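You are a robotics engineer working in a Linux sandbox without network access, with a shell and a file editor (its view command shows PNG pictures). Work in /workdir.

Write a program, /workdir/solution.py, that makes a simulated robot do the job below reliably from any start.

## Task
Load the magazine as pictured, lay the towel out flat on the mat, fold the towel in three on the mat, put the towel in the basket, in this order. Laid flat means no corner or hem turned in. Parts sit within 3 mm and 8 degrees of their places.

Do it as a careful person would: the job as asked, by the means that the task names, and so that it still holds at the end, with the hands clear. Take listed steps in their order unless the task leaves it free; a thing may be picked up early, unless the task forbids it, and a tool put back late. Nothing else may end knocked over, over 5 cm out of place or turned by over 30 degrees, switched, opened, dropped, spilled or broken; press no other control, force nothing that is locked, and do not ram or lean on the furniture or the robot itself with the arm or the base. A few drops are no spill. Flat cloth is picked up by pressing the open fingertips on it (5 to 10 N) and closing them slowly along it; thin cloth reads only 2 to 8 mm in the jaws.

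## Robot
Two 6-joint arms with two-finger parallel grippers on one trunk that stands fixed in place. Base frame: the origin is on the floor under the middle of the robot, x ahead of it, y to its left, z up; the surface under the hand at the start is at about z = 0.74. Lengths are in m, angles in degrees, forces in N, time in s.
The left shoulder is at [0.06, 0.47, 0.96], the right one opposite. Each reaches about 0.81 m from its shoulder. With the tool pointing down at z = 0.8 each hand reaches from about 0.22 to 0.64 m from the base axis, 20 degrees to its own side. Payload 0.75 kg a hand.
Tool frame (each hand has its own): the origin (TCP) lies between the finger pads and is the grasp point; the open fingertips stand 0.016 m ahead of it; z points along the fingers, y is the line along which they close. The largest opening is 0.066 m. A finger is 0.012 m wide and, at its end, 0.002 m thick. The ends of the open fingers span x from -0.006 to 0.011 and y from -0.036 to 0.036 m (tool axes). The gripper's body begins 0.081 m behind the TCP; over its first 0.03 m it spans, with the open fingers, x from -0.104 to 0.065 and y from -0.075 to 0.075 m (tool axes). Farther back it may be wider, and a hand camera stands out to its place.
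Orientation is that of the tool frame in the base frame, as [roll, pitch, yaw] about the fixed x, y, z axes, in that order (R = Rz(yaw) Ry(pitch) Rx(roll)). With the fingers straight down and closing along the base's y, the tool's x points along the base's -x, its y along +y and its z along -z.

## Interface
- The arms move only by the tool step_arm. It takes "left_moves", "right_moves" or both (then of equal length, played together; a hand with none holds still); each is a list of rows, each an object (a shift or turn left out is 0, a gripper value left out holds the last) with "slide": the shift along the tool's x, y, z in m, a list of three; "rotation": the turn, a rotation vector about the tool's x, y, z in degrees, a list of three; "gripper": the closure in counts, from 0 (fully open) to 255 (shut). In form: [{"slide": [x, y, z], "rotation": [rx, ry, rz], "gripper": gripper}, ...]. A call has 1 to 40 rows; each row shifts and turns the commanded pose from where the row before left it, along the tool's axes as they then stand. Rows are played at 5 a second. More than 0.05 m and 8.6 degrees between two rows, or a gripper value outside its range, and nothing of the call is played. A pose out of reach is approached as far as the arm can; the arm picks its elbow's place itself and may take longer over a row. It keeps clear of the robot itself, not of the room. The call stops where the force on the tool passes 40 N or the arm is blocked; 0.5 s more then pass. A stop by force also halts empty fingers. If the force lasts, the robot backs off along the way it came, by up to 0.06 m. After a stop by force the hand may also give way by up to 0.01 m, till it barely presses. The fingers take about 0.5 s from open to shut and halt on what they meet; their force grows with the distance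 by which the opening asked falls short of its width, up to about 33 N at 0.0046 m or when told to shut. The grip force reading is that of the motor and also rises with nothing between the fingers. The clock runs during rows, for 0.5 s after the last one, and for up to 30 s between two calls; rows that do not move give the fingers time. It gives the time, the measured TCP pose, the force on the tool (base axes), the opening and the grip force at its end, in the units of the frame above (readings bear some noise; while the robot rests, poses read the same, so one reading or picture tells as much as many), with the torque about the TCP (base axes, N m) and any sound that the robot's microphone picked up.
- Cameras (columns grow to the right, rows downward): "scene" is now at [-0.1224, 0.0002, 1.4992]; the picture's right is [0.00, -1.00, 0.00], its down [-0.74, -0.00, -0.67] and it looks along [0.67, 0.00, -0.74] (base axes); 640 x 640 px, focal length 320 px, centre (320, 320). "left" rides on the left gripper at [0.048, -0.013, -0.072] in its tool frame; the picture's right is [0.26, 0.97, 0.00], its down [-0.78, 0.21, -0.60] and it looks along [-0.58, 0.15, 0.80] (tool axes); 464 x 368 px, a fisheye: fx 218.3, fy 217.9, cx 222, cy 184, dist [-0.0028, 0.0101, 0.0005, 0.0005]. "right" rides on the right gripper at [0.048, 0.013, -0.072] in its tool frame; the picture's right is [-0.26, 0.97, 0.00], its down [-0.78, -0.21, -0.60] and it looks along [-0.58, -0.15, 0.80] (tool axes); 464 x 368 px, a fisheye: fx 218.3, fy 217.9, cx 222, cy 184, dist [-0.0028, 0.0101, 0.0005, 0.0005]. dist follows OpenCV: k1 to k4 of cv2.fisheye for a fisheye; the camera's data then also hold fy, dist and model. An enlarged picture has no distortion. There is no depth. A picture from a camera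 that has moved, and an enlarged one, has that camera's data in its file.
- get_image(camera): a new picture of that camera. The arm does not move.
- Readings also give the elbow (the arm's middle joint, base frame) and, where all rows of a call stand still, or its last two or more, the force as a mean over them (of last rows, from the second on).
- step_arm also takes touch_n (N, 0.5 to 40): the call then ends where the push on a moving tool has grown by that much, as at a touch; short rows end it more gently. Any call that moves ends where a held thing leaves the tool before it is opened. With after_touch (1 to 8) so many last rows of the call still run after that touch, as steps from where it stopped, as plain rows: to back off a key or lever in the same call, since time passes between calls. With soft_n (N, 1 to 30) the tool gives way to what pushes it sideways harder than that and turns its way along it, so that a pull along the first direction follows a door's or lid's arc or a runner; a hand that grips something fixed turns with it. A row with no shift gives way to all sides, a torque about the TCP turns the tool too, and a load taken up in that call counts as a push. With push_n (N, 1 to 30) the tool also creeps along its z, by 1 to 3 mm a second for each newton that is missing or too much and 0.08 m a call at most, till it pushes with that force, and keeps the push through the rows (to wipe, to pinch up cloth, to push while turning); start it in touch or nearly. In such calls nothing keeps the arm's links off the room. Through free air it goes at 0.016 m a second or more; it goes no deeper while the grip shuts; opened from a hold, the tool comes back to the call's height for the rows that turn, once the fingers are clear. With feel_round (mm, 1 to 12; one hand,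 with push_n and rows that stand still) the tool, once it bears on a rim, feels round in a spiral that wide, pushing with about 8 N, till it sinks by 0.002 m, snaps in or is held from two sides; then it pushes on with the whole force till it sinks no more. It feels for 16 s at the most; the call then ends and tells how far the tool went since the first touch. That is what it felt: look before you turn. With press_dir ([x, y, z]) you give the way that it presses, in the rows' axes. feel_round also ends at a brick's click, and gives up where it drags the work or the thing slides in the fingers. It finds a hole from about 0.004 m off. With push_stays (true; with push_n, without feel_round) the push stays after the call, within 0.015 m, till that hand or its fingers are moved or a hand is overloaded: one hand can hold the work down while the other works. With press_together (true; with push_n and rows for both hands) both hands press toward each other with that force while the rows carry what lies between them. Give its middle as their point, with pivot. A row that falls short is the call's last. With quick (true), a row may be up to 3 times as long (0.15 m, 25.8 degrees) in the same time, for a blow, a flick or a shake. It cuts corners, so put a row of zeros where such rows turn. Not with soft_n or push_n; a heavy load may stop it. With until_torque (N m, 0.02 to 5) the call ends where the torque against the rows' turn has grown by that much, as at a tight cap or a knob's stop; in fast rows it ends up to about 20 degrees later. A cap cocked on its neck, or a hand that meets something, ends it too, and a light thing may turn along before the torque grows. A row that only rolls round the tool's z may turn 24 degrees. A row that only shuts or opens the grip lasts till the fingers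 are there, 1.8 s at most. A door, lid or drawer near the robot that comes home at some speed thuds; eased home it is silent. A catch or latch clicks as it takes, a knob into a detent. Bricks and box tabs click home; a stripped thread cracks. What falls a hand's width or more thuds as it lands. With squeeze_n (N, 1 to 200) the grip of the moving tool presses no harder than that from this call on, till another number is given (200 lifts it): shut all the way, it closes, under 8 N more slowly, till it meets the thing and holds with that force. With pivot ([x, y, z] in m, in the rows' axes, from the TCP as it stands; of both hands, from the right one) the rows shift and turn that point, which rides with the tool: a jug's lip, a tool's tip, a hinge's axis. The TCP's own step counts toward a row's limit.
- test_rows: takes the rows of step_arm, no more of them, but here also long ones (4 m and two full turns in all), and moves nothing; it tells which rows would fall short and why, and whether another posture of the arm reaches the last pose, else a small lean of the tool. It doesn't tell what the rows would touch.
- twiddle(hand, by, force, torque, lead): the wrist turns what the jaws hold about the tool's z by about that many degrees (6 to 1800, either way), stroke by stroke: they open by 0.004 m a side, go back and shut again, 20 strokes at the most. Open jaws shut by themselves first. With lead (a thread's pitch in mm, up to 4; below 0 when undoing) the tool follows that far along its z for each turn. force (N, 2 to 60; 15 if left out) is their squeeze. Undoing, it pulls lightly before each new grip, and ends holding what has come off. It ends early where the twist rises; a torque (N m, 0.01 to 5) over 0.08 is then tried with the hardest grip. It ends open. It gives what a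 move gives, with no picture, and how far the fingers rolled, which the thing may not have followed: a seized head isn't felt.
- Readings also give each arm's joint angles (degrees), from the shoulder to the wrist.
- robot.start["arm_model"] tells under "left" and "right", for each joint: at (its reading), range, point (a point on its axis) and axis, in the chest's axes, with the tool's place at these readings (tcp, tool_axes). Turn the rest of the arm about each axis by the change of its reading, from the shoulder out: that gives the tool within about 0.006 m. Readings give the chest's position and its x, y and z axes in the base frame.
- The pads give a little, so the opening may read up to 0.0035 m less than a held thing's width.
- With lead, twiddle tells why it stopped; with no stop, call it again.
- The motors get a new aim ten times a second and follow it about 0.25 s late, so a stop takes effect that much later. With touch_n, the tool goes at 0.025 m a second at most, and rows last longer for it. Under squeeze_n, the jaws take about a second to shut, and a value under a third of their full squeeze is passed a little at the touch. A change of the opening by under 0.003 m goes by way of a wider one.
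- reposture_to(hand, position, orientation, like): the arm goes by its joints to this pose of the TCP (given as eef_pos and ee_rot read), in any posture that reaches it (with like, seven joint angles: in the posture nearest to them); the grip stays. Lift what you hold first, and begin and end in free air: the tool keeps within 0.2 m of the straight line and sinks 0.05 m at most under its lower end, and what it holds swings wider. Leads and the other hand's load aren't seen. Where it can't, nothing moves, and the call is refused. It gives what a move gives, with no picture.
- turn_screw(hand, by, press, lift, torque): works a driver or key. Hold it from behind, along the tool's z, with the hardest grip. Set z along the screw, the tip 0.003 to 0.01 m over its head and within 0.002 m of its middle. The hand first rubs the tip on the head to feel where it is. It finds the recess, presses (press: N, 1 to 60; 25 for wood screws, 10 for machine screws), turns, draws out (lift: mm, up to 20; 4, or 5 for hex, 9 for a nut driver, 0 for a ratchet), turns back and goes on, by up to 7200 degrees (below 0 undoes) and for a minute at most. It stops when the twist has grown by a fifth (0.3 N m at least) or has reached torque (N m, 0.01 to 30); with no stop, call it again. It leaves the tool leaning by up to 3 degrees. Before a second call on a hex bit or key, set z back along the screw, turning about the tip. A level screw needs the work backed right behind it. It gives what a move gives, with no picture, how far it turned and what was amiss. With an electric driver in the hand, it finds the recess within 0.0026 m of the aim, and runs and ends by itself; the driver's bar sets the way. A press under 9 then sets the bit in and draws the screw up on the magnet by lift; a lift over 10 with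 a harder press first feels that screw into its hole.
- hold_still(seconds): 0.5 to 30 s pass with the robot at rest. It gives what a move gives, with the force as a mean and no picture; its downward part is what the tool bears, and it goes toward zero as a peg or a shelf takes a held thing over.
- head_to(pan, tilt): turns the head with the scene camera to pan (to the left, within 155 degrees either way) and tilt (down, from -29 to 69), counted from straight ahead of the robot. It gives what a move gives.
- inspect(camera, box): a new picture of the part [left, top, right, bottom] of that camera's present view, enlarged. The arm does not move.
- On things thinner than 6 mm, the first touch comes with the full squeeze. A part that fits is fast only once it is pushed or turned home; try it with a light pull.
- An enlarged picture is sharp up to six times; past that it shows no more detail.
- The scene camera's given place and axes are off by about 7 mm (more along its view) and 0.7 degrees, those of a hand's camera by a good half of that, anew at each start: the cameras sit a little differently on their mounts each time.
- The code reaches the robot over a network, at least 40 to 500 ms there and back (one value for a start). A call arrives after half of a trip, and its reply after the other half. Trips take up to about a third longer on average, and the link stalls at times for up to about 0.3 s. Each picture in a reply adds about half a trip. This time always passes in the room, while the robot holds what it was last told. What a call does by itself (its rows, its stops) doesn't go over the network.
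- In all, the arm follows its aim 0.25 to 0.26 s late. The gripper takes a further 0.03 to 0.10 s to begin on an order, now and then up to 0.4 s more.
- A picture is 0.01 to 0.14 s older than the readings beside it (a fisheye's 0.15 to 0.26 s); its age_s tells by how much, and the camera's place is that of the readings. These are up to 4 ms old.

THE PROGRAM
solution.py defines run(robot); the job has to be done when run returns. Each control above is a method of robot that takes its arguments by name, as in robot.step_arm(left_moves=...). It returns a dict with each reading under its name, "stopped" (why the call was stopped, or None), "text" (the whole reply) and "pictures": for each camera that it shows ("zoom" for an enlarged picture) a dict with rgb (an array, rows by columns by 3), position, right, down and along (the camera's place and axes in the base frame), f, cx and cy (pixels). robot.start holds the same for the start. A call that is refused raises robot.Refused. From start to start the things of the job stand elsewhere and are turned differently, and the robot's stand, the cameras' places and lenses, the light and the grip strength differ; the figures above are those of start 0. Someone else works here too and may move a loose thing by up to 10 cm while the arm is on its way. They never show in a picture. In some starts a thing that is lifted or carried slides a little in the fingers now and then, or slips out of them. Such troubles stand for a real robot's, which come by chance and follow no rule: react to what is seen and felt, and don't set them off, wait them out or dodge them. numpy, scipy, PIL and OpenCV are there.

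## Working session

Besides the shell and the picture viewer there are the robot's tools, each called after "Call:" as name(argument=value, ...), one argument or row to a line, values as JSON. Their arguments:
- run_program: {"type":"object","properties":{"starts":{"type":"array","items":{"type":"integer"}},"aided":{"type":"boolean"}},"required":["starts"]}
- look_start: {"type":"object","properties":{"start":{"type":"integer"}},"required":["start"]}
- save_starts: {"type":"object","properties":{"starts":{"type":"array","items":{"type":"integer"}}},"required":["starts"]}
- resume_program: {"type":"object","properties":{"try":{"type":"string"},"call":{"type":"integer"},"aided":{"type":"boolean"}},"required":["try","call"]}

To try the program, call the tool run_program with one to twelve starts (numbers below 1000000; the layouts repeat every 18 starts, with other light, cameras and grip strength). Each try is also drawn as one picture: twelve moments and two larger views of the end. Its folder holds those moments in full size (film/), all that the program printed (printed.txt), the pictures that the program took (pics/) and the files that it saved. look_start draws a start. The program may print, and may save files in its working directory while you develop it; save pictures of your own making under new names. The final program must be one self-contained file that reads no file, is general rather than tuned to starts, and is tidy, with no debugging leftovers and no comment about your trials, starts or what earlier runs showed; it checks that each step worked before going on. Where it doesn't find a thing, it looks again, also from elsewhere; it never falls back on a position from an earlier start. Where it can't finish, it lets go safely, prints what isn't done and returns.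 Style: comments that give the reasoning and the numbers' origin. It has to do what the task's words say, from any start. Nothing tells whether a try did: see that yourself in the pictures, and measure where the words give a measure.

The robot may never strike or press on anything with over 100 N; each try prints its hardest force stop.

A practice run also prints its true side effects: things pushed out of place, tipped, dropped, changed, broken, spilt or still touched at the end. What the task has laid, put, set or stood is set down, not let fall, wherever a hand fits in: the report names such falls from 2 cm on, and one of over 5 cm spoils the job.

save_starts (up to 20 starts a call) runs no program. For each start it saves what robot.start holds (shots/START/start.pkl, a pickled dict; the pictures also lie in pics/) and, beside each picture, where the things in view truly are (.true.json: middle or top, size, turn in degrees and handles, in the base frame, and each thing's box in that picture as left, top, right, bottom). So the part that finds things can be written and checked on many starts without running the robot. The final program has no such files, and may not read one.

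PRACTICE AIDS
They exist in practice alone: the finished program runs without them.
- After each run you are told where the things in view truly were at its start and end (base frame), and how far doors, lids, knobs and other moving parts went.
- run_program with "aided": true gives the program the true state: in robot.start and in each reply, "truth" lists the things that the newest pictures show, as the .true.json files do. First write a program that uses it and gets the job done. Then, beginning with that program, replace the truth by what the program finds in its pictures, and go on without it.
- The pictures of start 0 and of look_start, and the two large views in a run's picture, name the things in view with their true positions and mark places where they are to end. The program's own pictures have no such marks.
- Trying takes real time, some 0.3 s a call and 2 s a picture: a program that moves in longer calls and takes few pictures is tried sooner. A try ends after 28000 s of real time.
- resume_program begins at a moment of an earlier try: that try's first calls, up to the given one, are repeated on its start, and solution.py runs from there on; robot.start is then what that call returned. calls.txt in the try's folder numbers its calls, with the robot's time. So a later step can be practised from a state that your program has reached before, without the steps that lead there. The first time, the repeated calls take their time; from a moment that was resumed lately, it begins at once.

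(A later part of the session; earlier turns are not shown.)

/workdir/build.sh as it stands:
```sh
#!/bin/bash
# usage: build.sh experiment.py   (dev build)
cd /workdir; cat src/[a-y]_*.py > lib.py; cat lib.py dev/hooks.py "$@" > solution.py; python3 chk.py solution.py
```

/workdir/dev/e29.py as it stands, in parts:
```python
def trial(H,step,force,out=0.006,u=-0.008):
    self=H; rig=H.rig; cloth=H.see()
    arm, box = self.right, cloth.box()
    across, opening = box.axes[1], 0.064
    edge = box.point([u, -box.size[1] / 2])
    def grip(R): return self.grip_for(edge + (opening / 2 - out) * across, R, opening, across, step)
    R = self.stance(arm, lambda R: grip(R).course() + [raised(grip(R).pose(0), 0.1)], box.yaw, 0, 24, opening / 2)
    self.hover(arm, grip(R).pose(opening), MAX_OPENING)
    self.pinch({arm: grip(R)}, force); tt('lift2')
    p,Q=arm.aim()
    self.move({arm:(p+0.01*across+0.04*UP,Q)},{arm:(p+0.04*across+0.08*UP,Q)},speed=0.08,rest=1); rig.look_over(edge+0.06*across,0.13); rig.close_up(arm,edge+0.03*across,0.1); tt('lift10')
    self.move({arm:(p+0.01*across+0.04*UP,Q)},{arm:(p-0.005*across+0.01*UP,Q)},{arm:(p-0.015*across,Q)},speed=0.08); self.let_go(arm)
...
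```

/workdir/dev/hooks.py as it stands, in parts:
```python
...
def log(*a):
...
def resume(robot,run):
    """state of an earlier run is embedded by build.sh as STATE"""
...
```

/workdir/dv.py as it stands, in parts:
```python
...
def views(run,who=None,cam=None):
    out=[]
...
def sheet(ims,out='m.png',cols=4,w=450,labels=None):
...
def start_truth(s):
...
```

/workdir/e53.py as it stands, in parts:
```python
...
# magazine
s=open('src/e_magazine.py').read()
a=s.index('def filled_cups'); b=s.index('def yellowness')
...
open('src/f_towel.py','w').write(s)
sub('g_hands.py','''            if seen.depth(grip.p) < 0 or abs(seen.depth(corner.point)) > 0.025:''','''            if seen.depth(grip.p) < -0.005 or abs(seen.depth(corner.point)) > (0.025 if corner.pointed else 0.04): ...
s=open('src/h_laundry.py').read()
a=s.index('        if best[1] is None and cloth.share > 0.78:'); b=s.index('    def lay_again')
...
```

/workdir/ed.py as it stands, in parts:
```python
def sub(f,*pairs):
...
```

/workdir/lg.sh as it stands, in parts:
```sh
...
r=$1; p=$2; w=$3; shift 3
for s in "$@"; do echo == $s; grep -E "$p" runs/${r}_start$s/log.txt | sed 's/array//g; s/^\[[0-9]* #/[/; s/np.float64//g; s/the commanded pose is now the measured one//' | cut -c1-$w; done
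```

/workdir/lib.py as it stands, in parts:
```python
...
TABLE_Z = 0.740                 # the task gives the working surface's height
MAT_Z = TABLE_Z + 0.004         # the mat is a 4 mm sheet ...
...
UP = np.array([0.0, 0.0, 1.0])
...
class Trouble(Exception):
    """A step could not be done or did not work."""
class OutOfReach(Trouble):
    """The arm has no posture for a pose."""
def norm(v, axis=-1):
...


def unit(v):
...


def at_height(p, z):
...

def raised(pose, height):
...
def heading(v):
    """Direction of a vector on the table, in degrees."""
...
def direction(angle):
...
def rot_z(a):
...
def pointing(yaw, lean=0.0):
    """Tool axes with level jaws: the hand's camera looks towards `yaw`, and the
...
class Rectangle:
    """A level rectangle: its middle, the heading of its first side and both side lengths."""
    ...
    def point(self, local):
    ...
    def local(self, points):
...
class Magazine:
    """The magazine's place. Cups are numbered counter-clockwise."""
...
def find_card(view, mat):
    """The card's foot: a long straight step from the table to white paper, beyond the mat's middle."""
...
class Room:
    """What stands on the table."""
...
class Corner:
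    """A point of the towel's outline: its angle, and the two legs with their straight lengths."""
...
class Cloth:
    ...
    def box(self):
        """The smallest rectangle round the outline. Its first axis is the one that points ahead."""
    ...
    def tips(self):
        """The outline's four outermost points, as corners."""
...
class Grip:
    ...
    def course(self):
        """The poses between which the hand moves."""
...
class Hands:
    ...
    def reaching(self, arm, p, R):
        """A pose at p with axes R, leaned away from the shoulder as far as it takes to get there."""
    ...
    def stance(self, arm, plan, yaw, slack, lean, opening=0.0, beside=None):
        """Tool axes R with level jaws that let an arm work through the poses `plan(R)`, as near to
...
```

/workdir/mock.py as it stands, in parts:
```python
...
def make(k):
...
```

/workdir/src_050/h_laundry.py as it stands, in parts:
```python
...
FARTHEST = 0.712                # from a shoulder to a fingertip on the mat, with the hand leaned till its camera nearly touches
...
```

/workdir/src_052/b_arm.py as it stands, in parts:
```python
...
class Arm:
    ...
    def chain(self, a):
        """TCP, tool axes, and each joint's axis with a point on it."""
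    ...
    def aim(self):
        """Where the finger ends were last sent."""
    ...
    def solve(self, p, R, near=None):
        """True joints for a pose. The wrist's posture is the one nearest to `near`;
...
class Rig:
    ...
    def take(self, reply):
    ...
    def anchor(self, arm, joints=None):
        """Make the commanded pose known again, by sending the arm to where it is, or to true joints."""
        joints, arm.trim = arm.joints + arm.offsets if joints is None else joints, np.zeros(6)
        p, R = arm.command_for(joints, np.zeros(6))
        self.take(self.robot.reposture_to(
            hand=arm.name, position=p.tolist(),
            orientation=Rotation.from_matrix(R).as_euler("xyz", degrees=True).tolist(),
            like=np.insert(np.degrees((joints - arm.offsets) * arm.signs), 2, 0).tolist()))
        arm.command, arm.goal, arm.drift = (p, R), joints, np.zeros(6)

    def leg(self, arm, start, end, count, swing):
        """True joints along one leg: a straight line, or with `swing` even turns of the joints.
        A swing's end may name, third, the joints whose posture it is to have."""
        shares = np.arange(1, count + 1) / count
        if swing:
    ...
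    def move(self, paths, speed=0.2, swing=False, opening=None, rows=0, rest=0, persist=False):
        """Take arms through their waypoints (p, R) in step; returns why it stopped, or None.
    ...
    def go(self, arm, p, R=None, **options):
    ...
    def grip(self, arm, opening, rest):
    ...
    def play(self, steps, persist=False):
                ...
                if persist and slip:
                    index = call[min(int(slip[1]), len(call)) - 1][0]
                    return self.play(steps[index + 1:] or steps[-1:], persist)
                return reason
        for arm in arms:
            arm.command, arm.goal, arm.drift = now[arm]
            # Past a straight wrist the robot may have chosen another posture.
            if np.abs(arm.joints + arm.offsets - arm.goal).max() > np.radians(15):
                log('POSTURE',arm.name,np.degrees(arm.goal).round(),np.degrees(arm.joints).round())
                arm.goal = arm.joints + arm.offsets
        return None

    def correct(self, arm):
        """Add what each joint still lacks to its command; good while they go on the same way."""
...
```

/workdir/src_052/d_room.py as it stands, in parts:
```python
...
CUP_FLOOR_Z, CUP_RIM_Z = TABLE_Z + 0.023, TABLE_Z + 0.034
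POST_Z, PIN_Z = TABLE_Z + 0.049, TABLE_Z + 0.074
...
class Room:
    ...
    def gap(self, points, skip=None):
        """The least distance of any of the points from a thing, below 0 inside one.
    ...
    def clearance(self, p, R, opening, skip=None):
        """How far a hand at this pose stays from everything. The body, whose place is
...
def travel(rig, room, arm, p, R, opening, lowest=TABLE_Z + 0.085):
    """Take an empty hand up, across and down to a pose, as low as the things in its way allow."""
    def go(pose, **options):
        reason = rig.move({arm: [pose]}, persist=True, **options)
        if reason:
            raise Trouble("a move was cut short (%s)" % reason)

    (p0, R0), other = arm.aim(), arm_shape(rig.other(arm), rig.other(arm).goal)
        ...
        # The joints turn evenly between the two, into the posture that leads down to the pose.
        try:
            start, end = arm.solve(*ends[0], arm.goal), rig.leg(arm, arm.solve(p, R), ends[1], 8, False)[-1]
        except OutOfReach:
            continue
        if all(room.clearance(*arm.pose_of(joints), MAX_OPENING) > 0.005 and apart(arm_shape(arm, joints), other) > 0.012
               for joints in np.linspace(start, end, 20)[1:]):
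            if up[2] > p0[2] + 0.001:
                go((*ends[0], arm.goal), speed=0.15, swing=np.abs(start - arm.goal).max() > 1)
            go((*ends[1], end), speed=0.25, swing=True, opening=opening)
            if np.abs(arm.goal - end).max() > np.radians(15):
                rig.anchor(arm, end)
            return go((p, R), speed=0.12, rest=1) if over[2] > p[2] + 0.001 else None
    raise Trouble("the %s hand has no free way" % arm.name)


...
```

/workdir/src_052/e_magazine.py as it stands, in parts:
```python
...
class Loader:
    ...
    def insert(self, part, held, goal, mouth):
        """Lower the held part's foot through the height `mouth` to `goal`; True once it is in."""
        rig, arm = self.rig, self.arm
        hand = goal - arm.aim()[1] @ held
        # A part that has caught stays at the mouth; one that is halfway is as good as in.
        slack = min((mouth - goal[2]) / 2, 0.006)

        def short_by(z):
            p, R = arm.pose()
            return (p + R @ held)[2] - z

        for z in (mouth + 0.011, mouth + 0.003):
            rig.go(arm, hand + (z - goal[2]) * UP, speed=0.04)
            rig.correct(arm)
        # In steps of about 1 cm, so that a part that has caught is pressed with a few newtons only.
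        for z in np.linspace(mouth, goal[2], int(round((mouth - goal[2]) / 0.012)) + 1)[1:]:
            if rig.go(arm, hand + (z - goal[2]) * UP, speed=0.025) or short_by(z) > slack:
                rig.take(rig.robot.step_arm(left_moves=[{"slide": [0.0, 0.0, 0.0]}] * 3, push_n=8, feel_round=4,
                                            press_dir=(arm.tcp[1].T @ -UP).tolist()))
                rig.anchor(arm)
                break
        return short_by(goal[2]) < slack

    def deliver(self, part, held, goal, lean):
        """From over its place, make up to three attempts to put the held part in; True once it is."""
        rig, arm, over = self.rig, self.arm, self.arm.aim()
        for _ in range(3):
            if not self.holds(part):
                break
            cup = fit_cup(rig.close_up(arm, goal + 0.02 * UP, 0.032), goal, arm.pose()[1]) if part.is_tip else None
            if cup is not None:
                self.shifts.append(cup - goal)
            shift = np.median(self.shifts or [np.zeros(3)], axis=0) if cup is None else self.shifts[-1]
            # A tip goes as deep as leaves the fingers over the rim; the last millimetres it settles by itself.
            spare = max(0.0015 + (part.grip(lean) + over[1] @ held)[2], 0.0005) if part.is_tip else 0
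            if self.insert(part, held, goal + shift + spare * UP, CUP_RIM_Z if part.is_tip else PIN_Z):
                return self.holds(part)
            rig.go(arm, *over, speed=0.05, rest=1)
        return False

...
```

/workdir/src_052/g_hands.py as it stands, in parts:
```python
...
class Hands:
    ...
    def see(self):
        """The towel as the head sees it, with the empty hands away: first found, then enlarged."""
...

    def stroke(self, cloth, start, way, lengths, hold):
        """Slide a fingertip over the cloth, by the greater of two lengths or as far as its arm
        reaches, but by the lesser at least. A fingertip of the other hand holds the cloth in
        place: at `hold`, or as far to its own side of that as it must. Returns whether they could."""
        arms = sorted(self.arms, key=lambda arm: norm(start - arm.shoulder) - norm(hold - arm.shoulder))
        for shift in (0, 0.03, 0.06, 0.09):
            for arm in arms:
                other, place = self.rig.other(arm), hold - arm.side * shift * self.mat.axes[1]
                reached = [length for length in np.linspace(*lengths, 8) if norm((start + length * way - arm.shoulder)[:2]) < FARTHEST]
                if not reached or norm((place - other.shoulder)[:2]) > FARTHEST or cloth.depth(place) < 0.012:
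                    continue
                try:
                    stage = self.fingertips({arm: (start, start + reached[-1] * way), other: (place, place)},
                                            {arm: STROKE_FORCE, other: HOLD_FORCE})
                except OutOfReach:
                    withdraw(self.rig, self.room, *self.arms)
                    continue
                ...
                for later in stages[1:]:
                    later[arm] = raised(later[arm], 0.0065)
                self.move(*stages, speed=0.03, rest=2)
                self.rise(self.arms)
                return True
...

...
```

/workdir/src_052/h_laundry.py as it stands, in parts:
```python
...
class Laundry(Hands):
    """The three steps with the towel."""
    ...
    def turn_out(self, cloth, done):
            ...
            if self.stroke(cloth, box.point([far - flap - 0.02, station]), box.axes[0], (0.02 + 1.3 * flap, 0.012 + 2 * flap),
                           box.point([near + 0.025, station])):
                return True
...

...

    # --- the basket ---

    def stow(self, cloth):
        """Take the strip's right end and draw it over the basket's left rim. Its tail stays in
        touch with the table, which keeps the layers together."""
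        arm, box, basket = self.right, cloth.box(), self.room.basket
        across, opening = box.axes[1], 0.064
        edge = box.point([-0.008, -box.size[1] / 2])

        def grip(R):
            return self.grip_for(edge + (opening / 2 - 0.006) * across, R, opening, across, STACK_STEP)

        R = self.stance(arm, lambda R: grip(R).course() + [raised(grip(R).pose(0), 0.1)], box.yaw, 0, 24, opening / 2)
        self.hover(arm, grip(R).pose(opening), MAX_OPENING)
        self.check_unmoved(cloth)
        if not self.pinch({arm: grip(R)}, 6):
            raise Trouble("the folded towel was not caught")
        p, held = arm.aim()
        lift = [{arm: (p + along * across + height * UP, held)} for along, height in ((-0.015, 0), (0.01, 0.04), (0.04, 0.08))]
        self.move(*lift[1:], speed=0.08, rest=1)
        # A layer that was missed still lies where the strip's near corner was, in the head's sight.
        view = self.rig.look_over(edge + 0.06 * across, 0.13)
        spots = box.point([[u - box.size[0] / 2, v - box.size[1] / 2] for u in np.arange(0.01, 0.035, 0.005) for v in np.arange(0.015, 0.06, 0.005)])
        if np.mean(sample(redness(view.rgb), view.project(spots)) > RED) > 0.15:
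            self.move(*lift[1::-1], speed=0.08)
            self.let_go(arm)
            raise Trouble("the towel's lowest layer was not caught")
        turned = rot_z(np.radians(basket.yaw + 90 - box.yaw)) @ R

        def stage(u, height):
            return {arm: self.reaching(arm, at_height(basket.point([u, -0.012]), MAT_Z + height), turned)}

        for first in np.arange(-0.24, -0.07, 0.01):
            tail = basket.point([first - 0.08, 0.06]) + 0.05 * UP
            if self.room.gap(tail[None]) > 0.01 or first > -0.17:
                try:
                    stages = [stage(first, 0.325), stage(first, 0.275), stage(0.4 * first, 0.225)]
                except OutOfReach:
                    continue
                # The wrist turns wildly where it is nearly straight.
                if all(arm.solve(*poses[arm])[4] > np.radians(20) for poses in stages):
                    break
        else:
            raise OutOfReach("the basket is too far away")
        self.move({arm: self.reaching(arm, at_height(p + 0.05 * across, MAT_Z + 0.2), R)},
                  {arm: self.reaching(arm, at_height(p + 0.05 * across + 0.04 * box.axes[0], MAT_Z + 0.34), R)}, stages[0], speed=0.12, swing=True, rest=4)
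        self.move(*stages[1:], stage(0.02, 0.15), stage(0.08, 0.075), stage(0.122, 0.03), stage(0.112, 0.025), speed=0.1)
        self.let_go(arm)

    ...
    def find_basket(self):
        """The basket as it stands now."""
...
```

```bash
cd /workdir; cut -c1-240 dev/hooks.py; echo ----; cut -c1-200 dev/e31.py; echo ---; sed -n '296,306p' runs/052_start45/calls.txt; grep "see area" runs/052_start52/log.txt | sed -n 4p | cut -c1-100
```

```text
# ---- development hooks (not part of the final program) ----
import pickle, time, base64, zlib
np.set_printoptions(precision=4,suppress=True,linewidth=170)
_N=[0]; LAGS=[]
def log(*a):
    with open('log.txt','a') as f: print(*a,file=f)
def mm(x): return (np.asarray(x)*1e3).round(1)
def trace(cls,name,fmt=lambda s,a,r:r):
    f=getattr(cls,name)
    def g(s,*a,**k):
        r=f(s,*a,**k); log('[%.0f #%d v%d]'%(_RIG[0].reply['time_s'],_RIG[0].robot.n,_N[0]),name,fmt(s,a,r)); return r
    setattr(cls,name,g)
_RIG=[None]
def _wrap():
    c0=Rig._correct
    def corr(self,view,arm):
        v=c0(self,view,arm); _N[0]+=1
        d={k:x for k,x in v.__dict__.items()}; d['rgb']=cv2.imencode('.png',v.rgb[...,::-1])[1]
        d['cam']=arm.name if arm else 'scene'; d['poses']={a.name:a.pose() for a in self.arms}; d['open']={a.name:a.opening for a in self.arms}
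        import traceback; d['who']=[f.name for f in traceback.extract_stack()[-7:-1]]
        d['t']=self.reply['time_s']; d['truth']=getattr(self,'truth',None); v.n=_N[0]
        pickle.dump(d,open('v%03d.pkl'%_N[0],'wb')); return v
    Rig._correct=corr
    t0=Rig.take
    def take(self,r):
        if 'truth' in r: self.truth=r['truth']
        odd={k:x for k,x in r.items() if not k.startswith(('left_','right_','chest','head','time','left joints','right joints','text','truth','pictures')) and x}
        odd={k:x for k,x in odd.items() if not k.startswith(('stopped ','stops so')) and 'stops so far' not in k}
        if odd: log('  [%.0f]'%r['time_s'],str(odd)[:260])
        return t0(self,r)
    Rig.take=take
_wrap()
def dump_state(rig,mat):
    pickle.dump(dict(head=rig.head_fix,mat=(mat.centre,mat.yaw),arms={a.name:(a.offsets,a.shift,a.mount) for a in rig.arms}),open('state.pkl','wb'))
def show(rig,arm,tag=''):
    p,R=arm.pose(); q,Q=arm.aim()
    log('  [%.0f]'%rig.reply['time_s'],tag,arm.name,p.round(4),'err',((p-q)*1e3).round(1),np.degrees(turn_vector(R@Q.T)).round(1),'F',arm.force,'w',arm.opening)
def truth(rig,name):
    return [t for t in rig.truth if t['name']==name]
def run(robot):
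    t0=time.time()
    try: main(robot)
    except Exception as e:
        import traceback; log(traceback.format_exc()); print('EXC',repr(e),[f.name for f in traceback.extract_tb(e.__traceback__)][2:])
    finally:
        pickle.dump(LAGS,open('lags.pkl','wb')); print('wall',round(time.time()-t0))
def towel_truth(rig):
    t=truth(rig,'towel'); return (np.array(t[0]['own_corners'])+rig.tshift,t[0]['lies_open']) if t else (None,None)
def begin(robot):
    rig=Rig(robot); mat=calibrate(rig); dump_state(rig,mat)
    if 'truth' in robot.start: rig.tshift=mat.centre-[x for x in robot.start['truth'] if x['name']=='mat'][0]['top']
    return rig,mat
_c0=Rig.look; _e0=Rig.enlarge
class _Spy:
    def __init__(s,robot,rig): s.r=robot; s.rig=rig; s.n=0
    def __getattr__(s,k):
        f=getattr(s.r,k)
        if not callable(f) or k=='Refused': return f
        def g(**kw):
            r=f(**kw); s.n+=1
            if isinstance(r,dict) and 'truth' in r: s.rig.truth=r['truth']
            return r
        return g
_i0=Rig.__init__
def _init(self,robot): _i0(self,robot); _RIG[0]=self; self.robot=_Spy(robot,self)
Rig.__init__=_init
def resume(robot,run):
    """state of an earlier run is embedded by build.sh as STATE"""
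    st,model,tm=pickle.loads(zlib.decompress(base64.b64decode(STATE)))
    class R0:
        Refused=robot.Refused
        def __getattr__(s,k): return getattr(robot,k)
    r=R0(); r.start=dict(robot.hold_still(seconds=0.5)); r.start['arm_model']=model
    r.start['pictures']={n:robot.get_image(camera=n)['pictures'][n] for n in ('left','right')}
    rig=Rig(r); rig.head_fix=st['head']; mat=Rectangle(st['mat'][0],st['mat'][1],[0.36,0.36]); rig.tshift=mat.centre-tm
    for a in rig.arms:
        a.offsets,a.shift,a.mount=st['arms'][a.name]; a.goal=a.joints+a.offsets; rig.anchor(a)
    dump_state(rig,mat); rig.look()
    return rig,mat
----
def main(robot):
    rig=Rig(robot); rng=np.random.default_rng(0); out=[]
    for a in rig.arms: rig.anchor(a)
    rig.move({a:[(np.array([0.4,a.side*0.3,0.95]),pointing(-a.side*30))] for a in rig.arms},swing=True,rest=2)
    def rnd(a,p):
        while 1:
            R=tilted(pointing(heading(p-a.shoulder)+rng.uniform(-90,90)),direction(heading(p-a.shoulder)+rng.uniform(-60,60)),rng.uniform(0,45))
            if a.reaches(p,R): return R
            p+=0.005*unit(a.shoulder-p)
    tcp=lambda p,R:(p-R@FINGER_END,R)
    for n in range(260):
        A,B=rig.arms if n%2 else rig.arms[::-1]
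        p=np.array([rng.uniform(.3,.6),rng.uniform(-.2,.1)*A.side,0.76]); R=rnd(A,p)
        q=p+[rng.uniform(-.28,.15),B.side*rng.uniform(-.1,.05),rng.uniform(0,0.05)]; q[0]=max(q[0],.27); Q=rnd(B,q); q0=q+[0,B.side*0.33,0]
        rows={A.name+'_moves':rows_between(A.command,tcp(p,R),2,0.0)+[{'slide':[0,0,0]}]*35,
              B.name+'_moves':rows_between(B.command,tcp(q0,Q),2,0.0)+rows_between(tcp(q0,Q),tcp(q,Q),35,0.0)}
        try: r=robot.test_rows(**rows)
        except robot.Refused as e: print(e); continue
        out.append((A.name,p,R,q0,q,Q,r['text']))
    pickle.dump(out,open('tr.pkl','wb'))
    for o in out[:3]: print(o[-1][:400])
---
296 462.5 s step_arm
297 467.9 s step_arm
298 469.1 s step_arm
299 474.1 s step_arm
300 474.4 s get_image
301 474.8 s inspect
302 479.9 s step_arm
303 481.5 s step_arm
304 481.7 s inspect
305 483.5 s step_arm
306 484.6 s step_arm
[416 #301 v70] see area 0.89 box [445.2 -70.5] [271.4 299.2] -1 (579,76) 89° 273/269 | (577,-220) 83
```

```bash
cd /workdir; grep -h -A1 "truth \[\[" runs/0[34]*/log.txt | grep -v "^--" | paste - - 2>/dev/null | grep "see area 0.[6-9]\|see area 1" | sed 's/.*\]\] \(True\|False\|[0-9.]*\).*area \([0-9.]*\).*/\1 \2/' | sort | uniq -c | awk '{printf "%s:%s×%s  ",$2,$3,$1}'; echo; python3 -c "
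from dv import *
print([t for t in start_truth(3) if t['name']=='towel'])"
```

```text
0.57:0.60×1  0.57:0.61×1  0.59:0.62×1  0.59:0.63×1  0.61:0.62×1  0.61:0.65×2  0.67:0.68×1  0.71:0.74×1  0.74:0.73×1  0.74:0.74×1  0.76:0.77×1  0.77:0.79×1  0.78:0.78×1  0.79:0.81×1  0.8:0.79×1  0.81:0.82×1  0.81:0.84×1  0.82:0.83×1  0.82:0.85×1  0.83:0.81×1  0.84:0.82×1  0.84:0.84×1  0.85:0.83×1  0.85:0.85×3  0.85:0.86×1  0.85:0.87×1  0.86:0.86×1  0.9:0.90×1  0.9:0.91×1  0.9:0.92×2  0.91:0.91×1  0.91:0.93×1  0.92:0.91×1  0.92:0.92×2  0.92:0.93×1  0.93:0.94×1  0.94:0.94×1  0.94:0.96×1  0.95:0.94×2  0.95:0.95×1  [1011:#540×1  [1013:#693×1  [1022:#563×1  [1024:#554×1  [1034:#561×1  [1051:#557×1  [1054:#646×1  [1054:#721×1  [1067:#570×1  [1090:#576×1  [1090:#643×1  [1092:#663×1  [1097:#749×1  [1100:#576×1  [1108:#600×1  [1110:#591×1  [112:#67×1  [1126:#594×1  [1131:#660×1  [1138:#777×1  [1142:#592×1  [1149:#610×1  [1153:#617×1  [1181:#805×1  [1185:#608×1  [1200:#683×1  [1201:#634×1  [1201:#701×1  [1223:#833×1  [1228:#626×1  [1228:#656×1  [1241:#650×1  [1241:#718×1  [1265:#861×1  [1267:#721×1  [1268:#643×1  [1272:#673×1  [1282:#735×1  [1283:#667×1  [1305:#737×1  [1307:#889×1  [1320:#685×1  [1340:#757×1  [1376:#775×1  [1405:#834×1  [1426:#817×1  [1443:#851×1  [1465:#834×1  [1476:#868×1  [1507:#851×1  [1511:#886×1  [1545:#868×1  [162:#106×1  [201:#120×1  [207:#119×1  [212:#125×1  [212:#134×1  [221:#126×1  [225:#5×1  [225:#5×1  [236:#137×1  [245:#135×1  [246:#150×1  [251:#120×1  [254:#141×1  [258:#5×1  [258:#5×1  [265:#26×1  [276:#150×1  [277:#159×1  [291:#157×1  [294:#136×1  [300:#165×1  [304:#59×1  [310:#188×1  [313:#32×1  [313:#33×1  [328:#188×1  [345:#204×1  [354:#196×1  [356:#208×1  [376:#174×1  [380:#223×1  [389:#212×1  [403:#301×1  [418:#190×1  [423:#243×1  [450:#300×1  [452:#294×1  [464:#293×1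  [471:#341×1  [478:#284×1  [488:#316×1  [497:#316×1  [501:#229×1  [508:#357×1  [509:#304×1  [519:#321×1  [520:#329×1  [524:#303×1  [531:#375×1  [536:#332×1  [537:#289×1  [544:#245×1  [549:#320×1  [550:#385×1  [556:#345×1  [557:#347×1  [563:#338×1  [566:#319×1  [572:#348×1  [574:#328×1  [579:#402×1  [587:#360×1  [592:#413×1  [593:#267×1  [598:#321×1  [611:#364×1  [612:#381×1  [619:#419×1  [620:#357×1  [625:#376×1  [627:#347×1  [633:#324×1  [634:#441×1  [638:#377×1  [651:#382×1  [655:#436×1  [657:#405×1  [660:#374×1  [665:#392×1  [672:#340×1  [676:#469×1  [681:#394×1  [685:#365×1  [688:#427×1  [690:#400×1  [694:#455×1  [700:#391×1  [711:#356×1  [715:#399×1  [718:#497×1  [719:#407×1  [726:#443×1  [728:#476×1  [736:#458×1  [740:#431×1  [741:#411×1  [749:#375×1  [751:#424×1  [754:#434×1  [761:#482×1  [761:#525×1  [765:#459×1  [770:#479×1  [774:#449×1  [780:#447×1  [794:#447×1  [794:#515×1  [798:#451×1  [801:#499×1  [803:#553×1  [804:#372×1  [804:#475×1  [805:#501×1  [814:#451×1  [814:#465×1  [817:#467×1  [832:#466×1  [834:#532×1  [841:#493×1  [841:#516×1  [845:#581×1  [847:#388×1  [856:#468×1  [863:#484×1  [867:#493×1  [871:#489×1  [873:#510×1  [874:#549×1  [881:#533×1  [887:#485×1  [887:#609×1  [891:#404×1  [892:#497×1  [897:#485×1  [912:#486×1  [917:#506×1  [923:#557×1  [929:#637×1  [931:#537×1  [943:#589×1  [964:#574×1  [971:#665×1  [972:#524×1  [982:#538×1  [983:#606×1  [990:#544×1  
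[{'name': 'towel', 'centre': [0.388, -0.435, 0.759], 'corners': [[0.484, -0.47, 0.749], [0.42, -0.362, 0.742], [0.256, -0.385, 0.741], [0.328, -0.526, 0.771]], 'top_z': 0.798, 'own_corners': [[0.42, -0.399, 0.743], [0.448, -0.516, 0.741], [0.439, -0.53, 0.748], [0.251, -0.4, 0.741]], 'lies_open': 0.36, 'box': [408, 260, 468, 320]}]
```

```bash
cd /workdir; python3 - <<'E'
from ed import sub
# --- arm: refusals become troubles
sub('b_arm.py',
"""                log('POSTURE',arm.name,np.degrees(arm.goal).round(),np.degrees(arm.joints).round())
""","",
"""        self.take(self.robot.reposture_to(
            hand=arm.name, position=p.tolist(),
            orientation=Rotation.from_matrix(R).as_euler("xyz", degrees=True).tolist(),
            like=np.insert(np.degrees((joints - arm.offsets) * arm.signs), 2, 0).tolist()))
        arm.command, arm.goal, arm.drift = (p, R), joints, np.zeros(6)
""","""        try:
            self.take(self.robot.reposture_to(
                hand=arm.name, position=p.tolist(),
                orientation=Rotation.from_matrix(R).as_euler("xyz", degrees=True).tolist(),
                like=np.insert(np.degrees((joints - arm.offsets) * arm.signs), 2, 0).tolist()))
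        except self.robot.Refused:
            # Nothing has moved, and the command is about where the arm stands.
            joints, (p, R) = arm.joints + arm.offsets, arm.chain(arm.joints)[:2]
        arm.command, arm.goal, arm.drift = (p, R), joints, np.zeros(6)
""")
# --- travel
sub('d_room.py',
"""    def go(pose, **options):
        reason = rig.move({arm: [pose]}, persist=True, **options)
        if reason:
            raise Trouble("a move was cut short (%s)" % reason)
""","""    def go(pose, exact=True, **options):
        reason = rig.move({arm: [pose]}, persist=True, **options)
        # Near a straight wrist the arm may fall a little short, which is no harm on the way.
        if reason and (exact or "short by" not in reason):
            raise Trouble("a move was cut short (%s)" % reason)
""",
"go((*ends[0], arm.goal), speed=0.15,","go((*ends[0], arm.goal), False, speed=0.15,",
"""            go((*ends[1], end), speed=0.25, swing=True, opening=opening)
            if np.abs(arm.goal - end).max() > np.radians(15):
                rig.anchor(arm, end)
""","""            go((*ends[1], end), False, speed=0.25, swing=True, opening=opening)
            if np.abs(arm.goal - end).max() > np.radians(1):
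                rig.anchor(arm, end)
""")
# --- magazine
sub('e_magazine.py',
"""        # A part that has caught stays at the mouth; one that is halfway is as good as in.
        slack = min((mouth - goal[2]) / 2, 0.006)

        def short_by(z):
            p, R = arm.pose()
            return (p + R @ held)[2] - z

        for z in (mouth + 0.011, mouth + 0.003):
            rig.go(arm, hand + (z - goal[2]) * UP, speed=0.04)
            rig.correct(arm)
        # In steps of about 1 cm, so that a part that has caught is pressed with a few newtons only.
        for z in np.linspace(mouth, goal[2], int(round((mouth - goal[2]) / 0.012)) + 1)[1:]:
            if rig.go(arm, hand + (z - goal[2]) * UP, speed=0.025) or short_by(z) > slack:
                rig.take(rig.robot.step_arm(left_moves=[{"slide": [0.0, 0.0, 0.0]}] * 3, push_n=8, feel_round=4,
                                            press_dir=(arm.tcp[1].T @ -UP).tolist()))
                rig.anchor(arm)
                break
        return short_by(goal[2]) < slack

    def deliver(self, part, held, goal, lean):
        \"\"\"From over its place, make up to three attempts to put the held part in; True once it is.\"\"\"
        rig, arm, over = self.rig, self.arm, self.arm.aim()
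        for _ in range(3):
""","""        for z in (mouth + 0.011, mouth + 0.003):
            rig.go(arm, hand + (z - goal[2]) * UP, speed=0.04)
            rig.correct(arm)
        # A part that has caught at the mouth keeps the hand over its aim. The first step is short,
        # as more than a few newtons would swing it round in the jaws. Halfway is as good as in.
        for z, slack in ((mouth - 0.006, 0.0037), (goal[2], (mouth - goal[2]) / 2)):
            if rig.go(arm, hand + (z - goal[2]) * UP, speed=0.025) or (arm.pose()[0] - arm.aim()[0])[2] > slack:
                return False
        return True

    def deliver(self, part, held, goal, lean):
        \"\"\"From over its place, put the held part in; True once it is. It has 1 mm of play there,
        so after a catch it is tried a little more than that to each side.\"\"\"
        rig, arm, over = self.rig, self.arm, self.arm.aim()
        for angle, distance in ((0, 0), (0, 0.0013), (180, 0.0013), (90, 0.0013), (270, 0.0013), (0, 0.0026), (180, 0.0026)):
""",
"""            if self.insert(part, held, goal + shift + spare * UP, CUP_RIM_Z if part.is_tip else PIN_Z):
""","""            aside = distance * direction(heading(over[1][:, 0]) + angle)
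            if self.insert(part, held, goal + shift + aside + spare * UP, CUP_RIM_Z if part.is_tip else PIN_Z):
""")
# --- stow
sub('h_laundry.py',
"""        R = self.stance(arm, lambda R: grip(R).course() + [raised(grip(R).pose(0), 0.1)], box.yaw, 0, 24, opening / 2)
""","""        R = self.stance(arm, lambda R: grip(R).course() + [raised(grip(R).pose(0), 0.1)], box.yaw, 0, 24, opening / 2)
        stages = [{arm: pose} for pose in self.way_into_basket(rot_z(np.radians(self.room.basket.yaw + 90 - box.yaw)) @ R)]
""",
"arm, box, basket = self.right, cloth.box(), self.room.basket\n        across, opening","arm, box = self.right, cloth.box()\n        across, opening",
"""        turned = rot_z(np.radians(basket.yaw + 90 - box.yaw)) @ R

        def stage(u, height):
            return {arm: self.reaching(arm, at_height(basket.point([u, -0.012]), MAT_Z + height), turned)}

        for first in np.arange(-0.24, -0.07, 0.01):
            tail = basket.point([first - 0.08, 0.06]) + 0.05 * UP
            if self.room.gap(tail[None]) > 0.01 or first > -0.17:
                try:
                    stages = [stage(first, 0.325), stage(first, 0.275), stage(0.4 * first, 0.225)]
                except OutOfReach:
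                    continue
                # The wrist turns wildly where it is nearly straight.
                if all(arm.solve(*poses[arm])[4] > np.radians(20) for poses in stages):
                    break
        else:
            raise OutOfReach("the basket is too far away")
""","",
"""        self.move(*stages[1:], stage(0.02, 0.15), stage(0.08, 0.075), stage(0.122, 0.03), stage(0.112, 0.025), speed=0.1)
""","""        self.move(*stages[1:], speed=0.1)
""",
"""    # --- the basket ---

""","""    # --- the basket ---

    def way_into_basket(self, R):
        \"\"\"The poses that let the hanging strip's tail down by the basket's left end, and draw the
        rest along to 3 cm short of its right end. The fingers stay as near to the axes R as they can.\"\"\"
        arm, basket = self.right, self.room.basket

        def pose(u, height):
            # At the end of its reach the hand keeps to the basket's near side, where there is 3 cm to spare.
            p = at_height(basket.point([u, -0.012]), MAT_Z + height)
            reach = at_height(p - arm.shoulder, 0)
            return self.reaching(arm, p - np.clip(norm(reach) - FARTHEST - 0.012, 0, 0.035) * unit(reach), R)

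        for first in np.arange(-0.24, -0.07, 0.01):
            tail = basket.point([first - 0.08, 0.06]) + 0.05 * UP
            if self.room.gap(tail[None]) > 0.01 or first > -0.17:
                try:
                    poses = [pose(first, 0.325), pose(first, 0.275), pose(0.4 * first, 0.225)]
                except OutOfReach:
                    continue
                # The wrist turns wildly where it is nearly straight.
                if all(arm.solve(*high)[4] > np.radians(20) for high in poses):
                    return poses + [pose(0.02, 0.15), pose(0.08, 0.075), pose(0.122, 0.03), pose(0.112, 0.025)]
        raise OutOfReach("the basket is too far away")

""")
E
./mkwhole.sh; cat > t67.py <<'E'
from mock import *
for k in range(18):
  o=[]
  for db in ((0,0,0),(0.02,0,2),(0.035,0.02,-3),(0.02,-0.02,3)):
    rig,H,g=make(k) if db==(0,0,0) else (rig,H,g)
    if db==(0,0,0): b=H.room.basket
    basket=H.room.basket=Rectangle(b.centre+[db[0],db[1],0],b.yaw+db[2],b.size); arm=H.right
    try:
        P=H.way_into_basket(rot_z(np.radians(basket.yaw+90))@pointing(0,24))
        o.append('u0 %.2f end %s clr %.0f'%(basket.local(P[0][0])[0],(basket.local(P[-2][0])*1e3).round(),min(H.room.clearance(*p,0.003) for p in P)*1e3))
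    except Trouble as e: o.append(str(e)[:20])
  print(k,' | '.join(o))
E
python3 t67.py
```

```text
undefined STATE 2525
0 u0 -0.24 end [122. -12.] clr 27 | u0 -0.24 end [122. -12.] clr 27 | u0 -0.23 end [122. -12.] clr 27 | u0 -0.24 end [122. -12.] clr 27
1 u0 -0.14 end [122. -12.] clr 27 | u0 -0.14 end [122. -12.] clr 27 | u0 -0.14 end [122. -12.] clr 27 | u0 -0.15 end [122. -12.] clr 27
2 u0 -0.23 end [122. -12.] clr 27 | u0 -0.22 end [122. -12.] clr 27 | u0 -0.21 end [122. -12.] clr 27 | u0 -0.24 end [122. -12.] clr 27
3 u0 -0.24 end [122. -12.] clr 27 | u0 -0.24 end [122. -12.] clr 27 | u0 -0.22 end [122. -12.] clr 27 | u0 -0.24 end [122. -12.] clr 27
4 u0 -0.22 end [122. -12.] clr 27 | u0 -0.22 end [122. -12.] clr 23 | u0 -0.17 end [122. -12.] clr 21 | u0 -0.22 end [122. -12.] clr 23
5 u0 -0.24 end [122. -12.] clr 27 | u0 -0.24 end [122. -12.] clr 27 | u0 -0.23 end [122. -12.] clr 27 | u0 -0.24 end [122. -12.] clr 27
6 u0 -0.24 end [122. -12.] clr 27 | u0 -0.24 end [122. -12.] clr 27 | u0 -0.21 end [122. -12.] clr 27 | u0 -0.24 end [122. -12.] clr 27
7 u0 -0.17 end [122. -12.] clr 27 | u0 -0.17 end [122. -12.] clr 27 | u0 -0.15 end [122. -12.] clr 27 | u0 -0.17 end [122. -12.] clr 27
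8 u0 -0.17 end [122. -12.] clr 27 | u0 -0.17 end [122. -12.] clr 22 | u0 -0.17 end [122. -12.] clr 22 | u0 -0.18 end [122. -12.] clr 21
9 u0 -0.21 end [122. -12.] clr 27 | u0 -0.21 end [122. -12.] clr 27 | u0 -0.19 end [122. -12.] clr 27 | u0 -0.22 end [122. -12.] clr 27
10 u0 -0.21 end [122. -12.] clr 27 | u0 -0.21 end [122. -12.] clr 27 | u0 -0.18 end [122. -12.] clr 27 | u0 -0.22 end [122. -12.] clr 27
11 u0 -0.24 end [122. -12.] clr 27 | u0 -0.24 end [122. -12.] clr 27 | u0 -0.24 end [122. -12.] clr 27 | u0 -0.24 end [122. -12.] clr 27
12 u0 -0.24 end [122. -12.] clr 27 | u0 -0.24 end [122. -12.] clr 27 | u0 -0.24 end [122. -12.] clr 27 | u0 -0.24 end [122. -12.] clr 27
13 u0 -0.24 end [122. -12.] clr 27 | u0 -0.24 end [122. -12.] clr 27 | u0 -0.24 end [122. -12.] clr 27 | u0 -0.24 end [122. -12.] clr 27
14 u0 -0.17 end [122. -12.] clr 27 | u0 -0.16 end [122. -12.] clr 27 | u0 -0.15 end [122. -12.] clr 19 | u0 -0.17 end [122. -12.] clr 27
15 u0 -0.22 end [122. -12.] clr 27 | u0 -0.22 end [122. -12.] clr 27 | u0 -0.22 end [122. -12.] clr 27 | u0 -0.22 end [122. -12.] clr 27
16 u0 -0.24 end [117. -20.] clr 10 | u0 -0.24 end [105. -41.] clr 1 | u0 -0.17 end [108. -44.] clr 1 | u0 -0.24 end [103. -41.] clr 1
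17 u0 -0.24 end [122. -12.] clr 27 | u0 -0.24 end [122. -12.] clr 27 | u0 -0.24 end [122. -12.] clr 27 | u0 -0.24 end [122. -12.] clr 27
```

```bash
cd /workdir; python3 - <<'E'
from ed import sub
sub('g_hands.py',
"""    def stroke(self, cloth, start, way, lengths, hold):""","""    def stroke(self, cloth, start, way, lengths, hold, lift):""",
"later[arm] = raised(later[arm], 0.0065)","later[arm] = raised(later[arm], lift)")
sub('h_laundry.py',
"""                           box.point([near + 0.025, station])):""","""                           box.point([near + 0.025, station]), 0.0065):""")
E
python3 mkstate.py 052_start45 > dev/st.py; cat > dev/e33.py <<'E'
def main(robot):
    global STROKE_FORCE
    rig,mat=resume(robot,None)
    room=Room.__new__(Room); room.mat=mat; room.card=find_card(rig.scene,mat); room.magazine=Magazine(mat.centre[0]+0.07,mat.centre[1]+0.288,0); room.basket=find_basket(rig.scene)
    room.posts=[(room.magazine.centre,0.064,TABLE_Z+0.056,0)]
    H=Laundry(rig,room)
    for force in (2.5,6):
        cloth=H.see(); tip=max(cloth.tips()[2:],key=Corner.bluntness); inward=unit(cloth.centre-tip.point)
        STROKE_FORCE=force
        log('iron',force,H.stroke(cloth,tip.point+0.04*inward,-inward,(0.06,0.065),cloth.centre+0.03*inward,0))
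    H.see()
E
./build.sh dev/st.py dev/tr_tow.py dev/e33.py
```

```text
(no output)
```

Call:
resume_program(
  try="052_start45",
  call=301,
)

```text
start 45: the program ran to its end; ended at 559 s after 45 calls; force stops 0; side effects: none; picture: runs/053_start45/film.png
truly, at the start (base frame, m): plain weld tip middle [0.314, 0.238, 0.751], turned 111.0 degrees; plain weld tip middle [0.317, 0.282, 0.751], turned -37.0 degrees; plain weld tip middle [0.281, 0.539, 0.751], turned -37.0 degrees; plain weld tip middle [0.491, 0.401, 0.751], turned 167.0 degrees; plain weld tip middle [0.395, 0.302, 0.751], turned -171.0 degrees; coated weld tip middle [0.389, 0.246, 0.751], turned -81.0 degrees; coated weld tip middle [0.532, 0.379, 0.751], turned 155.0 degrees; coated weld tip middle [0.416, 0.404, 0.751], turned -46.0 degrees; coated weld tip middle [0.337, 0.358, 0.751], turned -165.0 degrees; coated weld tip middle [0.29, 0.338, 0.751], turned -124.0 degrees; magazine cover middle [0.654, 0.415, 0.75], turned -61.0 degrees; towel middle [0.388, -0.425, 0.758], its own corners [[0.4, -0.396, 0.745], [0.428, -0.503, 0.741], [0.435, -0.525, 0.743], [0.286, -0.363, 0.743]], 31% lying open; mat top [0.47, -0.025, 0.744], turned -90.0 degrees; basket top [0.738, -0.393, 0.744], turned -103.0 degrees
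truly, at the end (base frame, m): magazine cover middle [0.539, 0.262, 0.798], turned -61.0 degrees; towel middle [0.451, -0.04, 0.747], its own corners [[0.308, 0.092, 0.745], [0.334, -0.165, 0.745], [0.508, -0.179, 0.752], [0.543, 0.11, 0.751]], 81% lying open; mat top [0.47, -0.025, 0.744], turned -90.0 degrees; basket top [0.738, -0.393, 0.744], turned -103.0 degrees
wall 138
```

```bash
cd /workdir; cut -c1-260 runs/053_start45/log.txt; python3 - <<'E'
from dv import *
V=views('053_start45','look_over'); sheet(V,cols=3,w=600)
E
```

```text
[479 #5 v3] see area 0.87 box [443.8 -36.5] [274.2 295.6] 1 (578,111) 87° 133/275 | (570,-181) 89° 43/90 | (335,-183) 129° 29/196 | (305,107) 89° 276/211 blunt [0.2 0.5 1.8 0.1] clean False flat False out -16
[501 #15 v3] press [('r', np.float64(-4.6), np.float64(4.3), np.float64(16.1)), ('l', np.float64(-17.6), np.float64(16.2), np.float64(17.7))]
iron 2.5 True
[518 #23 v5] see area 0.84 box [445.1 -45.2] [274.3 297. ] 2 (576,104) 84° 141/211 | (557,-189) 91° 202/114 | (341,-195) 129° 40/197 | (304,89) 85° 198/62 blunt [0.1 0.3 1.8 0.1] clean False flat False out -14
[541 #34 v5] press [('r', np.float64(-5.9), np.float64(5.1), np.float64(13.9)), ('l', np.float64(-18.9), np.float64(19.0), np.float64(17.1))]
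iron 6 True
[558 #42 v7] see area 0.82 box [445.5 -50.6] [270.1 298.8] 2 (575,98) 86° 124/132 | (553,-196) 92° 220/116 | (338,-200) 130° 40/183 | (306,81) 84° 188/46 blunt [0.1 0.3 1.8 0.1] clean False flat False out -13
```

View /workdir/m.png

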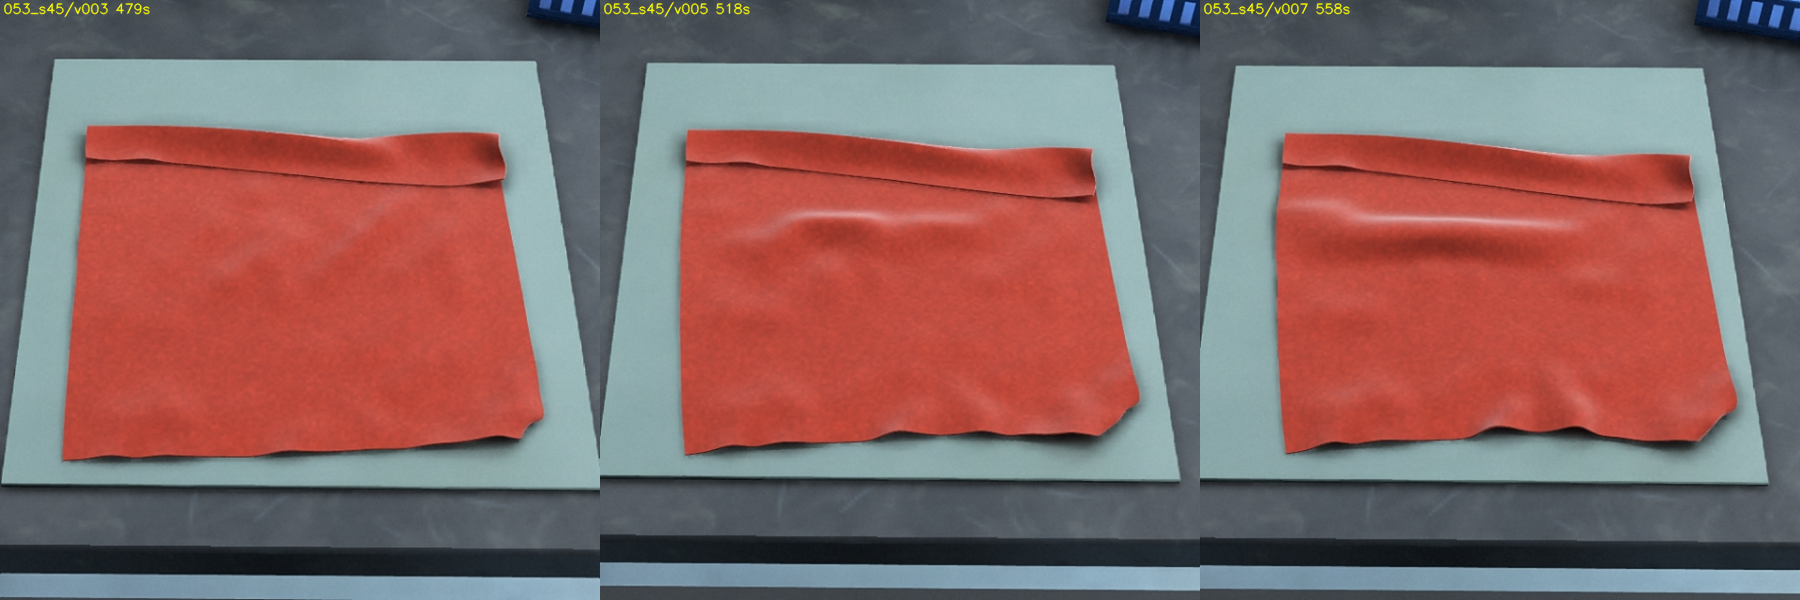

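```bash
cd /workdir; for s in 45 41; do grep "see area\|STEP\|hang " runs/052_start$s/log.txt | sed 's/ #[0-9]* v/ v/; s/box.*blunt//; s/box.*//; s/clean.*//' | tr '\n' ' ' | sed 's/\[[0-9]* v[0-9]*\] STEP//g; s/\[[0-9]* v/v/g'; echo; echo; done
```

```text
v59] see area 0.30   open_out v62] see area 0.41  v63] hang 300.0 v66] see area 0.57  v67] hang 264.0 v70] see area 0.87  [0.2 0.5 1.8 0.2]   lay_again v72] hang 276.1 v75] see area 0.90  [0.2 0.2 0.4 0.1]   turn_out v77] see area 0.87  [0.3 2.2 0.4 0. ]   turn_out v79] see area 0.86  [0.6 2.1 0.5 0. ]   turn_out v81] see area 0.85  [0.3 2.1 0.4 0. ]   lay_again v83] hang 257.3 v86] see area 0.89  [0.2 0.5 1.9 0.1]   lay_again v88] hang 270.8 v91] see area 0.90  [0.1 0.2 0.2 0.1]   turn_out v93] see area 0.96  [0.8 0.9 0.2 0. ]   smooth v95] see area 0.97  [1.2 0.6 0.2 0. ]   turn_out  smooth v97] see area 0.98  [1.1 0.5 0.1 0. ]   turn_out  lay_again v99] hang 259.8 v102] see area 0.90  [0.1 0.4 0.5 0.2]   turn_out v104] see area 0.90  [0.1 0.4 0.5 0.2]   turn_out v106] see area 1.00  [0.  0.2 0.4 0.3]   fold v109] see area 0.37   stow v115] see area 0.33  

v62] see area 0.29   open_out v65] see area 0.39  v68] see area 0.48  v69] hang 303.5 v72] see area 0.47  v73] hang 208.2 v76] see area 0.39   open_out v79] see area 0.37  v82] see area 0.45  v83] hang 300.0 v86] see area 0.51  v87] hang 260.4 v90] see area 0.88  [0.  0.3 0.2 1.9]   lay_again v92] hang 273.8 v95] see area 0.91  [0.2 0.3 0.2 0.2]   turn_out v97] see area 0.94  [0.8 0.1 0.3 0.3]   turn_out v99] see area 0.99  [1.2 0.1 0.3 0. ]   turn_out  smooth v101] see area 1.00  [1.2 0.1 0.3 0.1]   turn_out  smooth  lay_again v103] hang 268.6 v106] see area 0.90  [0.2 0.1 0.1 1.4]   lay_again v108] hang 271.8 v111] see area 0.91  [0.1 0.1 0.3 0.1]   turn_out v113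] see area 0.95  [0.9 0.1 0.3 0. ]   turn_out 
```

```bash
cd /workdir; python3 t64.py 052_start45:70/2,75/1,81/1,86/2,91/1,93/1,95/0,97/0,102/3,106/3,106/2,106/1 052_start41:90/3,95/0,99/0,101/0,106/3,113/0 052_start43:78/0 2>&1 | tail -1; grep "see area" runs/052_start43/log.txt | sed 's/ #[0-9]* v/ v/; s/box.*blunt//; s/box.*//; s/clean.*//' | tr '\n' ' '
```

```text
[328 v62] see area 0.38  [358 v65] see area 0.43  [399 v69] see area 0.44  [447 v73] see area 0.80  [0.2 0.3 0.2 0.1]  [527 v79] see area 0.82  [1.  0.3 0.2 0.6]  [592 v84] see area 0.89  [0.  0.3 0.1 0.4]  [631 v86] see area 0.97  [1.1 0.4 0.1 0.5]  [662 v88] see area 0.98  [1.  0.4 0.  0.4]  [692 v90] see area 0.98  [1.1 0.4 0.  0.3]  [775 v96] see area 0.83  [1.  1.  0.3 0.1]  [813 v98] see area 0.91  [0.3 1.4 0.3 0.1]  [855 v100] see area 0.93  [0.3 0.3 0.2 0.1]  [923 v105] see area 0.89  [0.1 0.2 0.1 0.2]  [962 v107] see area 0.96  [0.1 0.4 0.  0.3]  [994 v109] see area 0.97  [0.  0.4 0.  0.2]  [1024 v111] see area 0.97  [0.1 0.3 0.1 0.2]  [1068 v114] see area 0.35  [1106 v120] see area 0.34  [1143 v126] see area 0.33  [1189 v132] see area 0.30  
```

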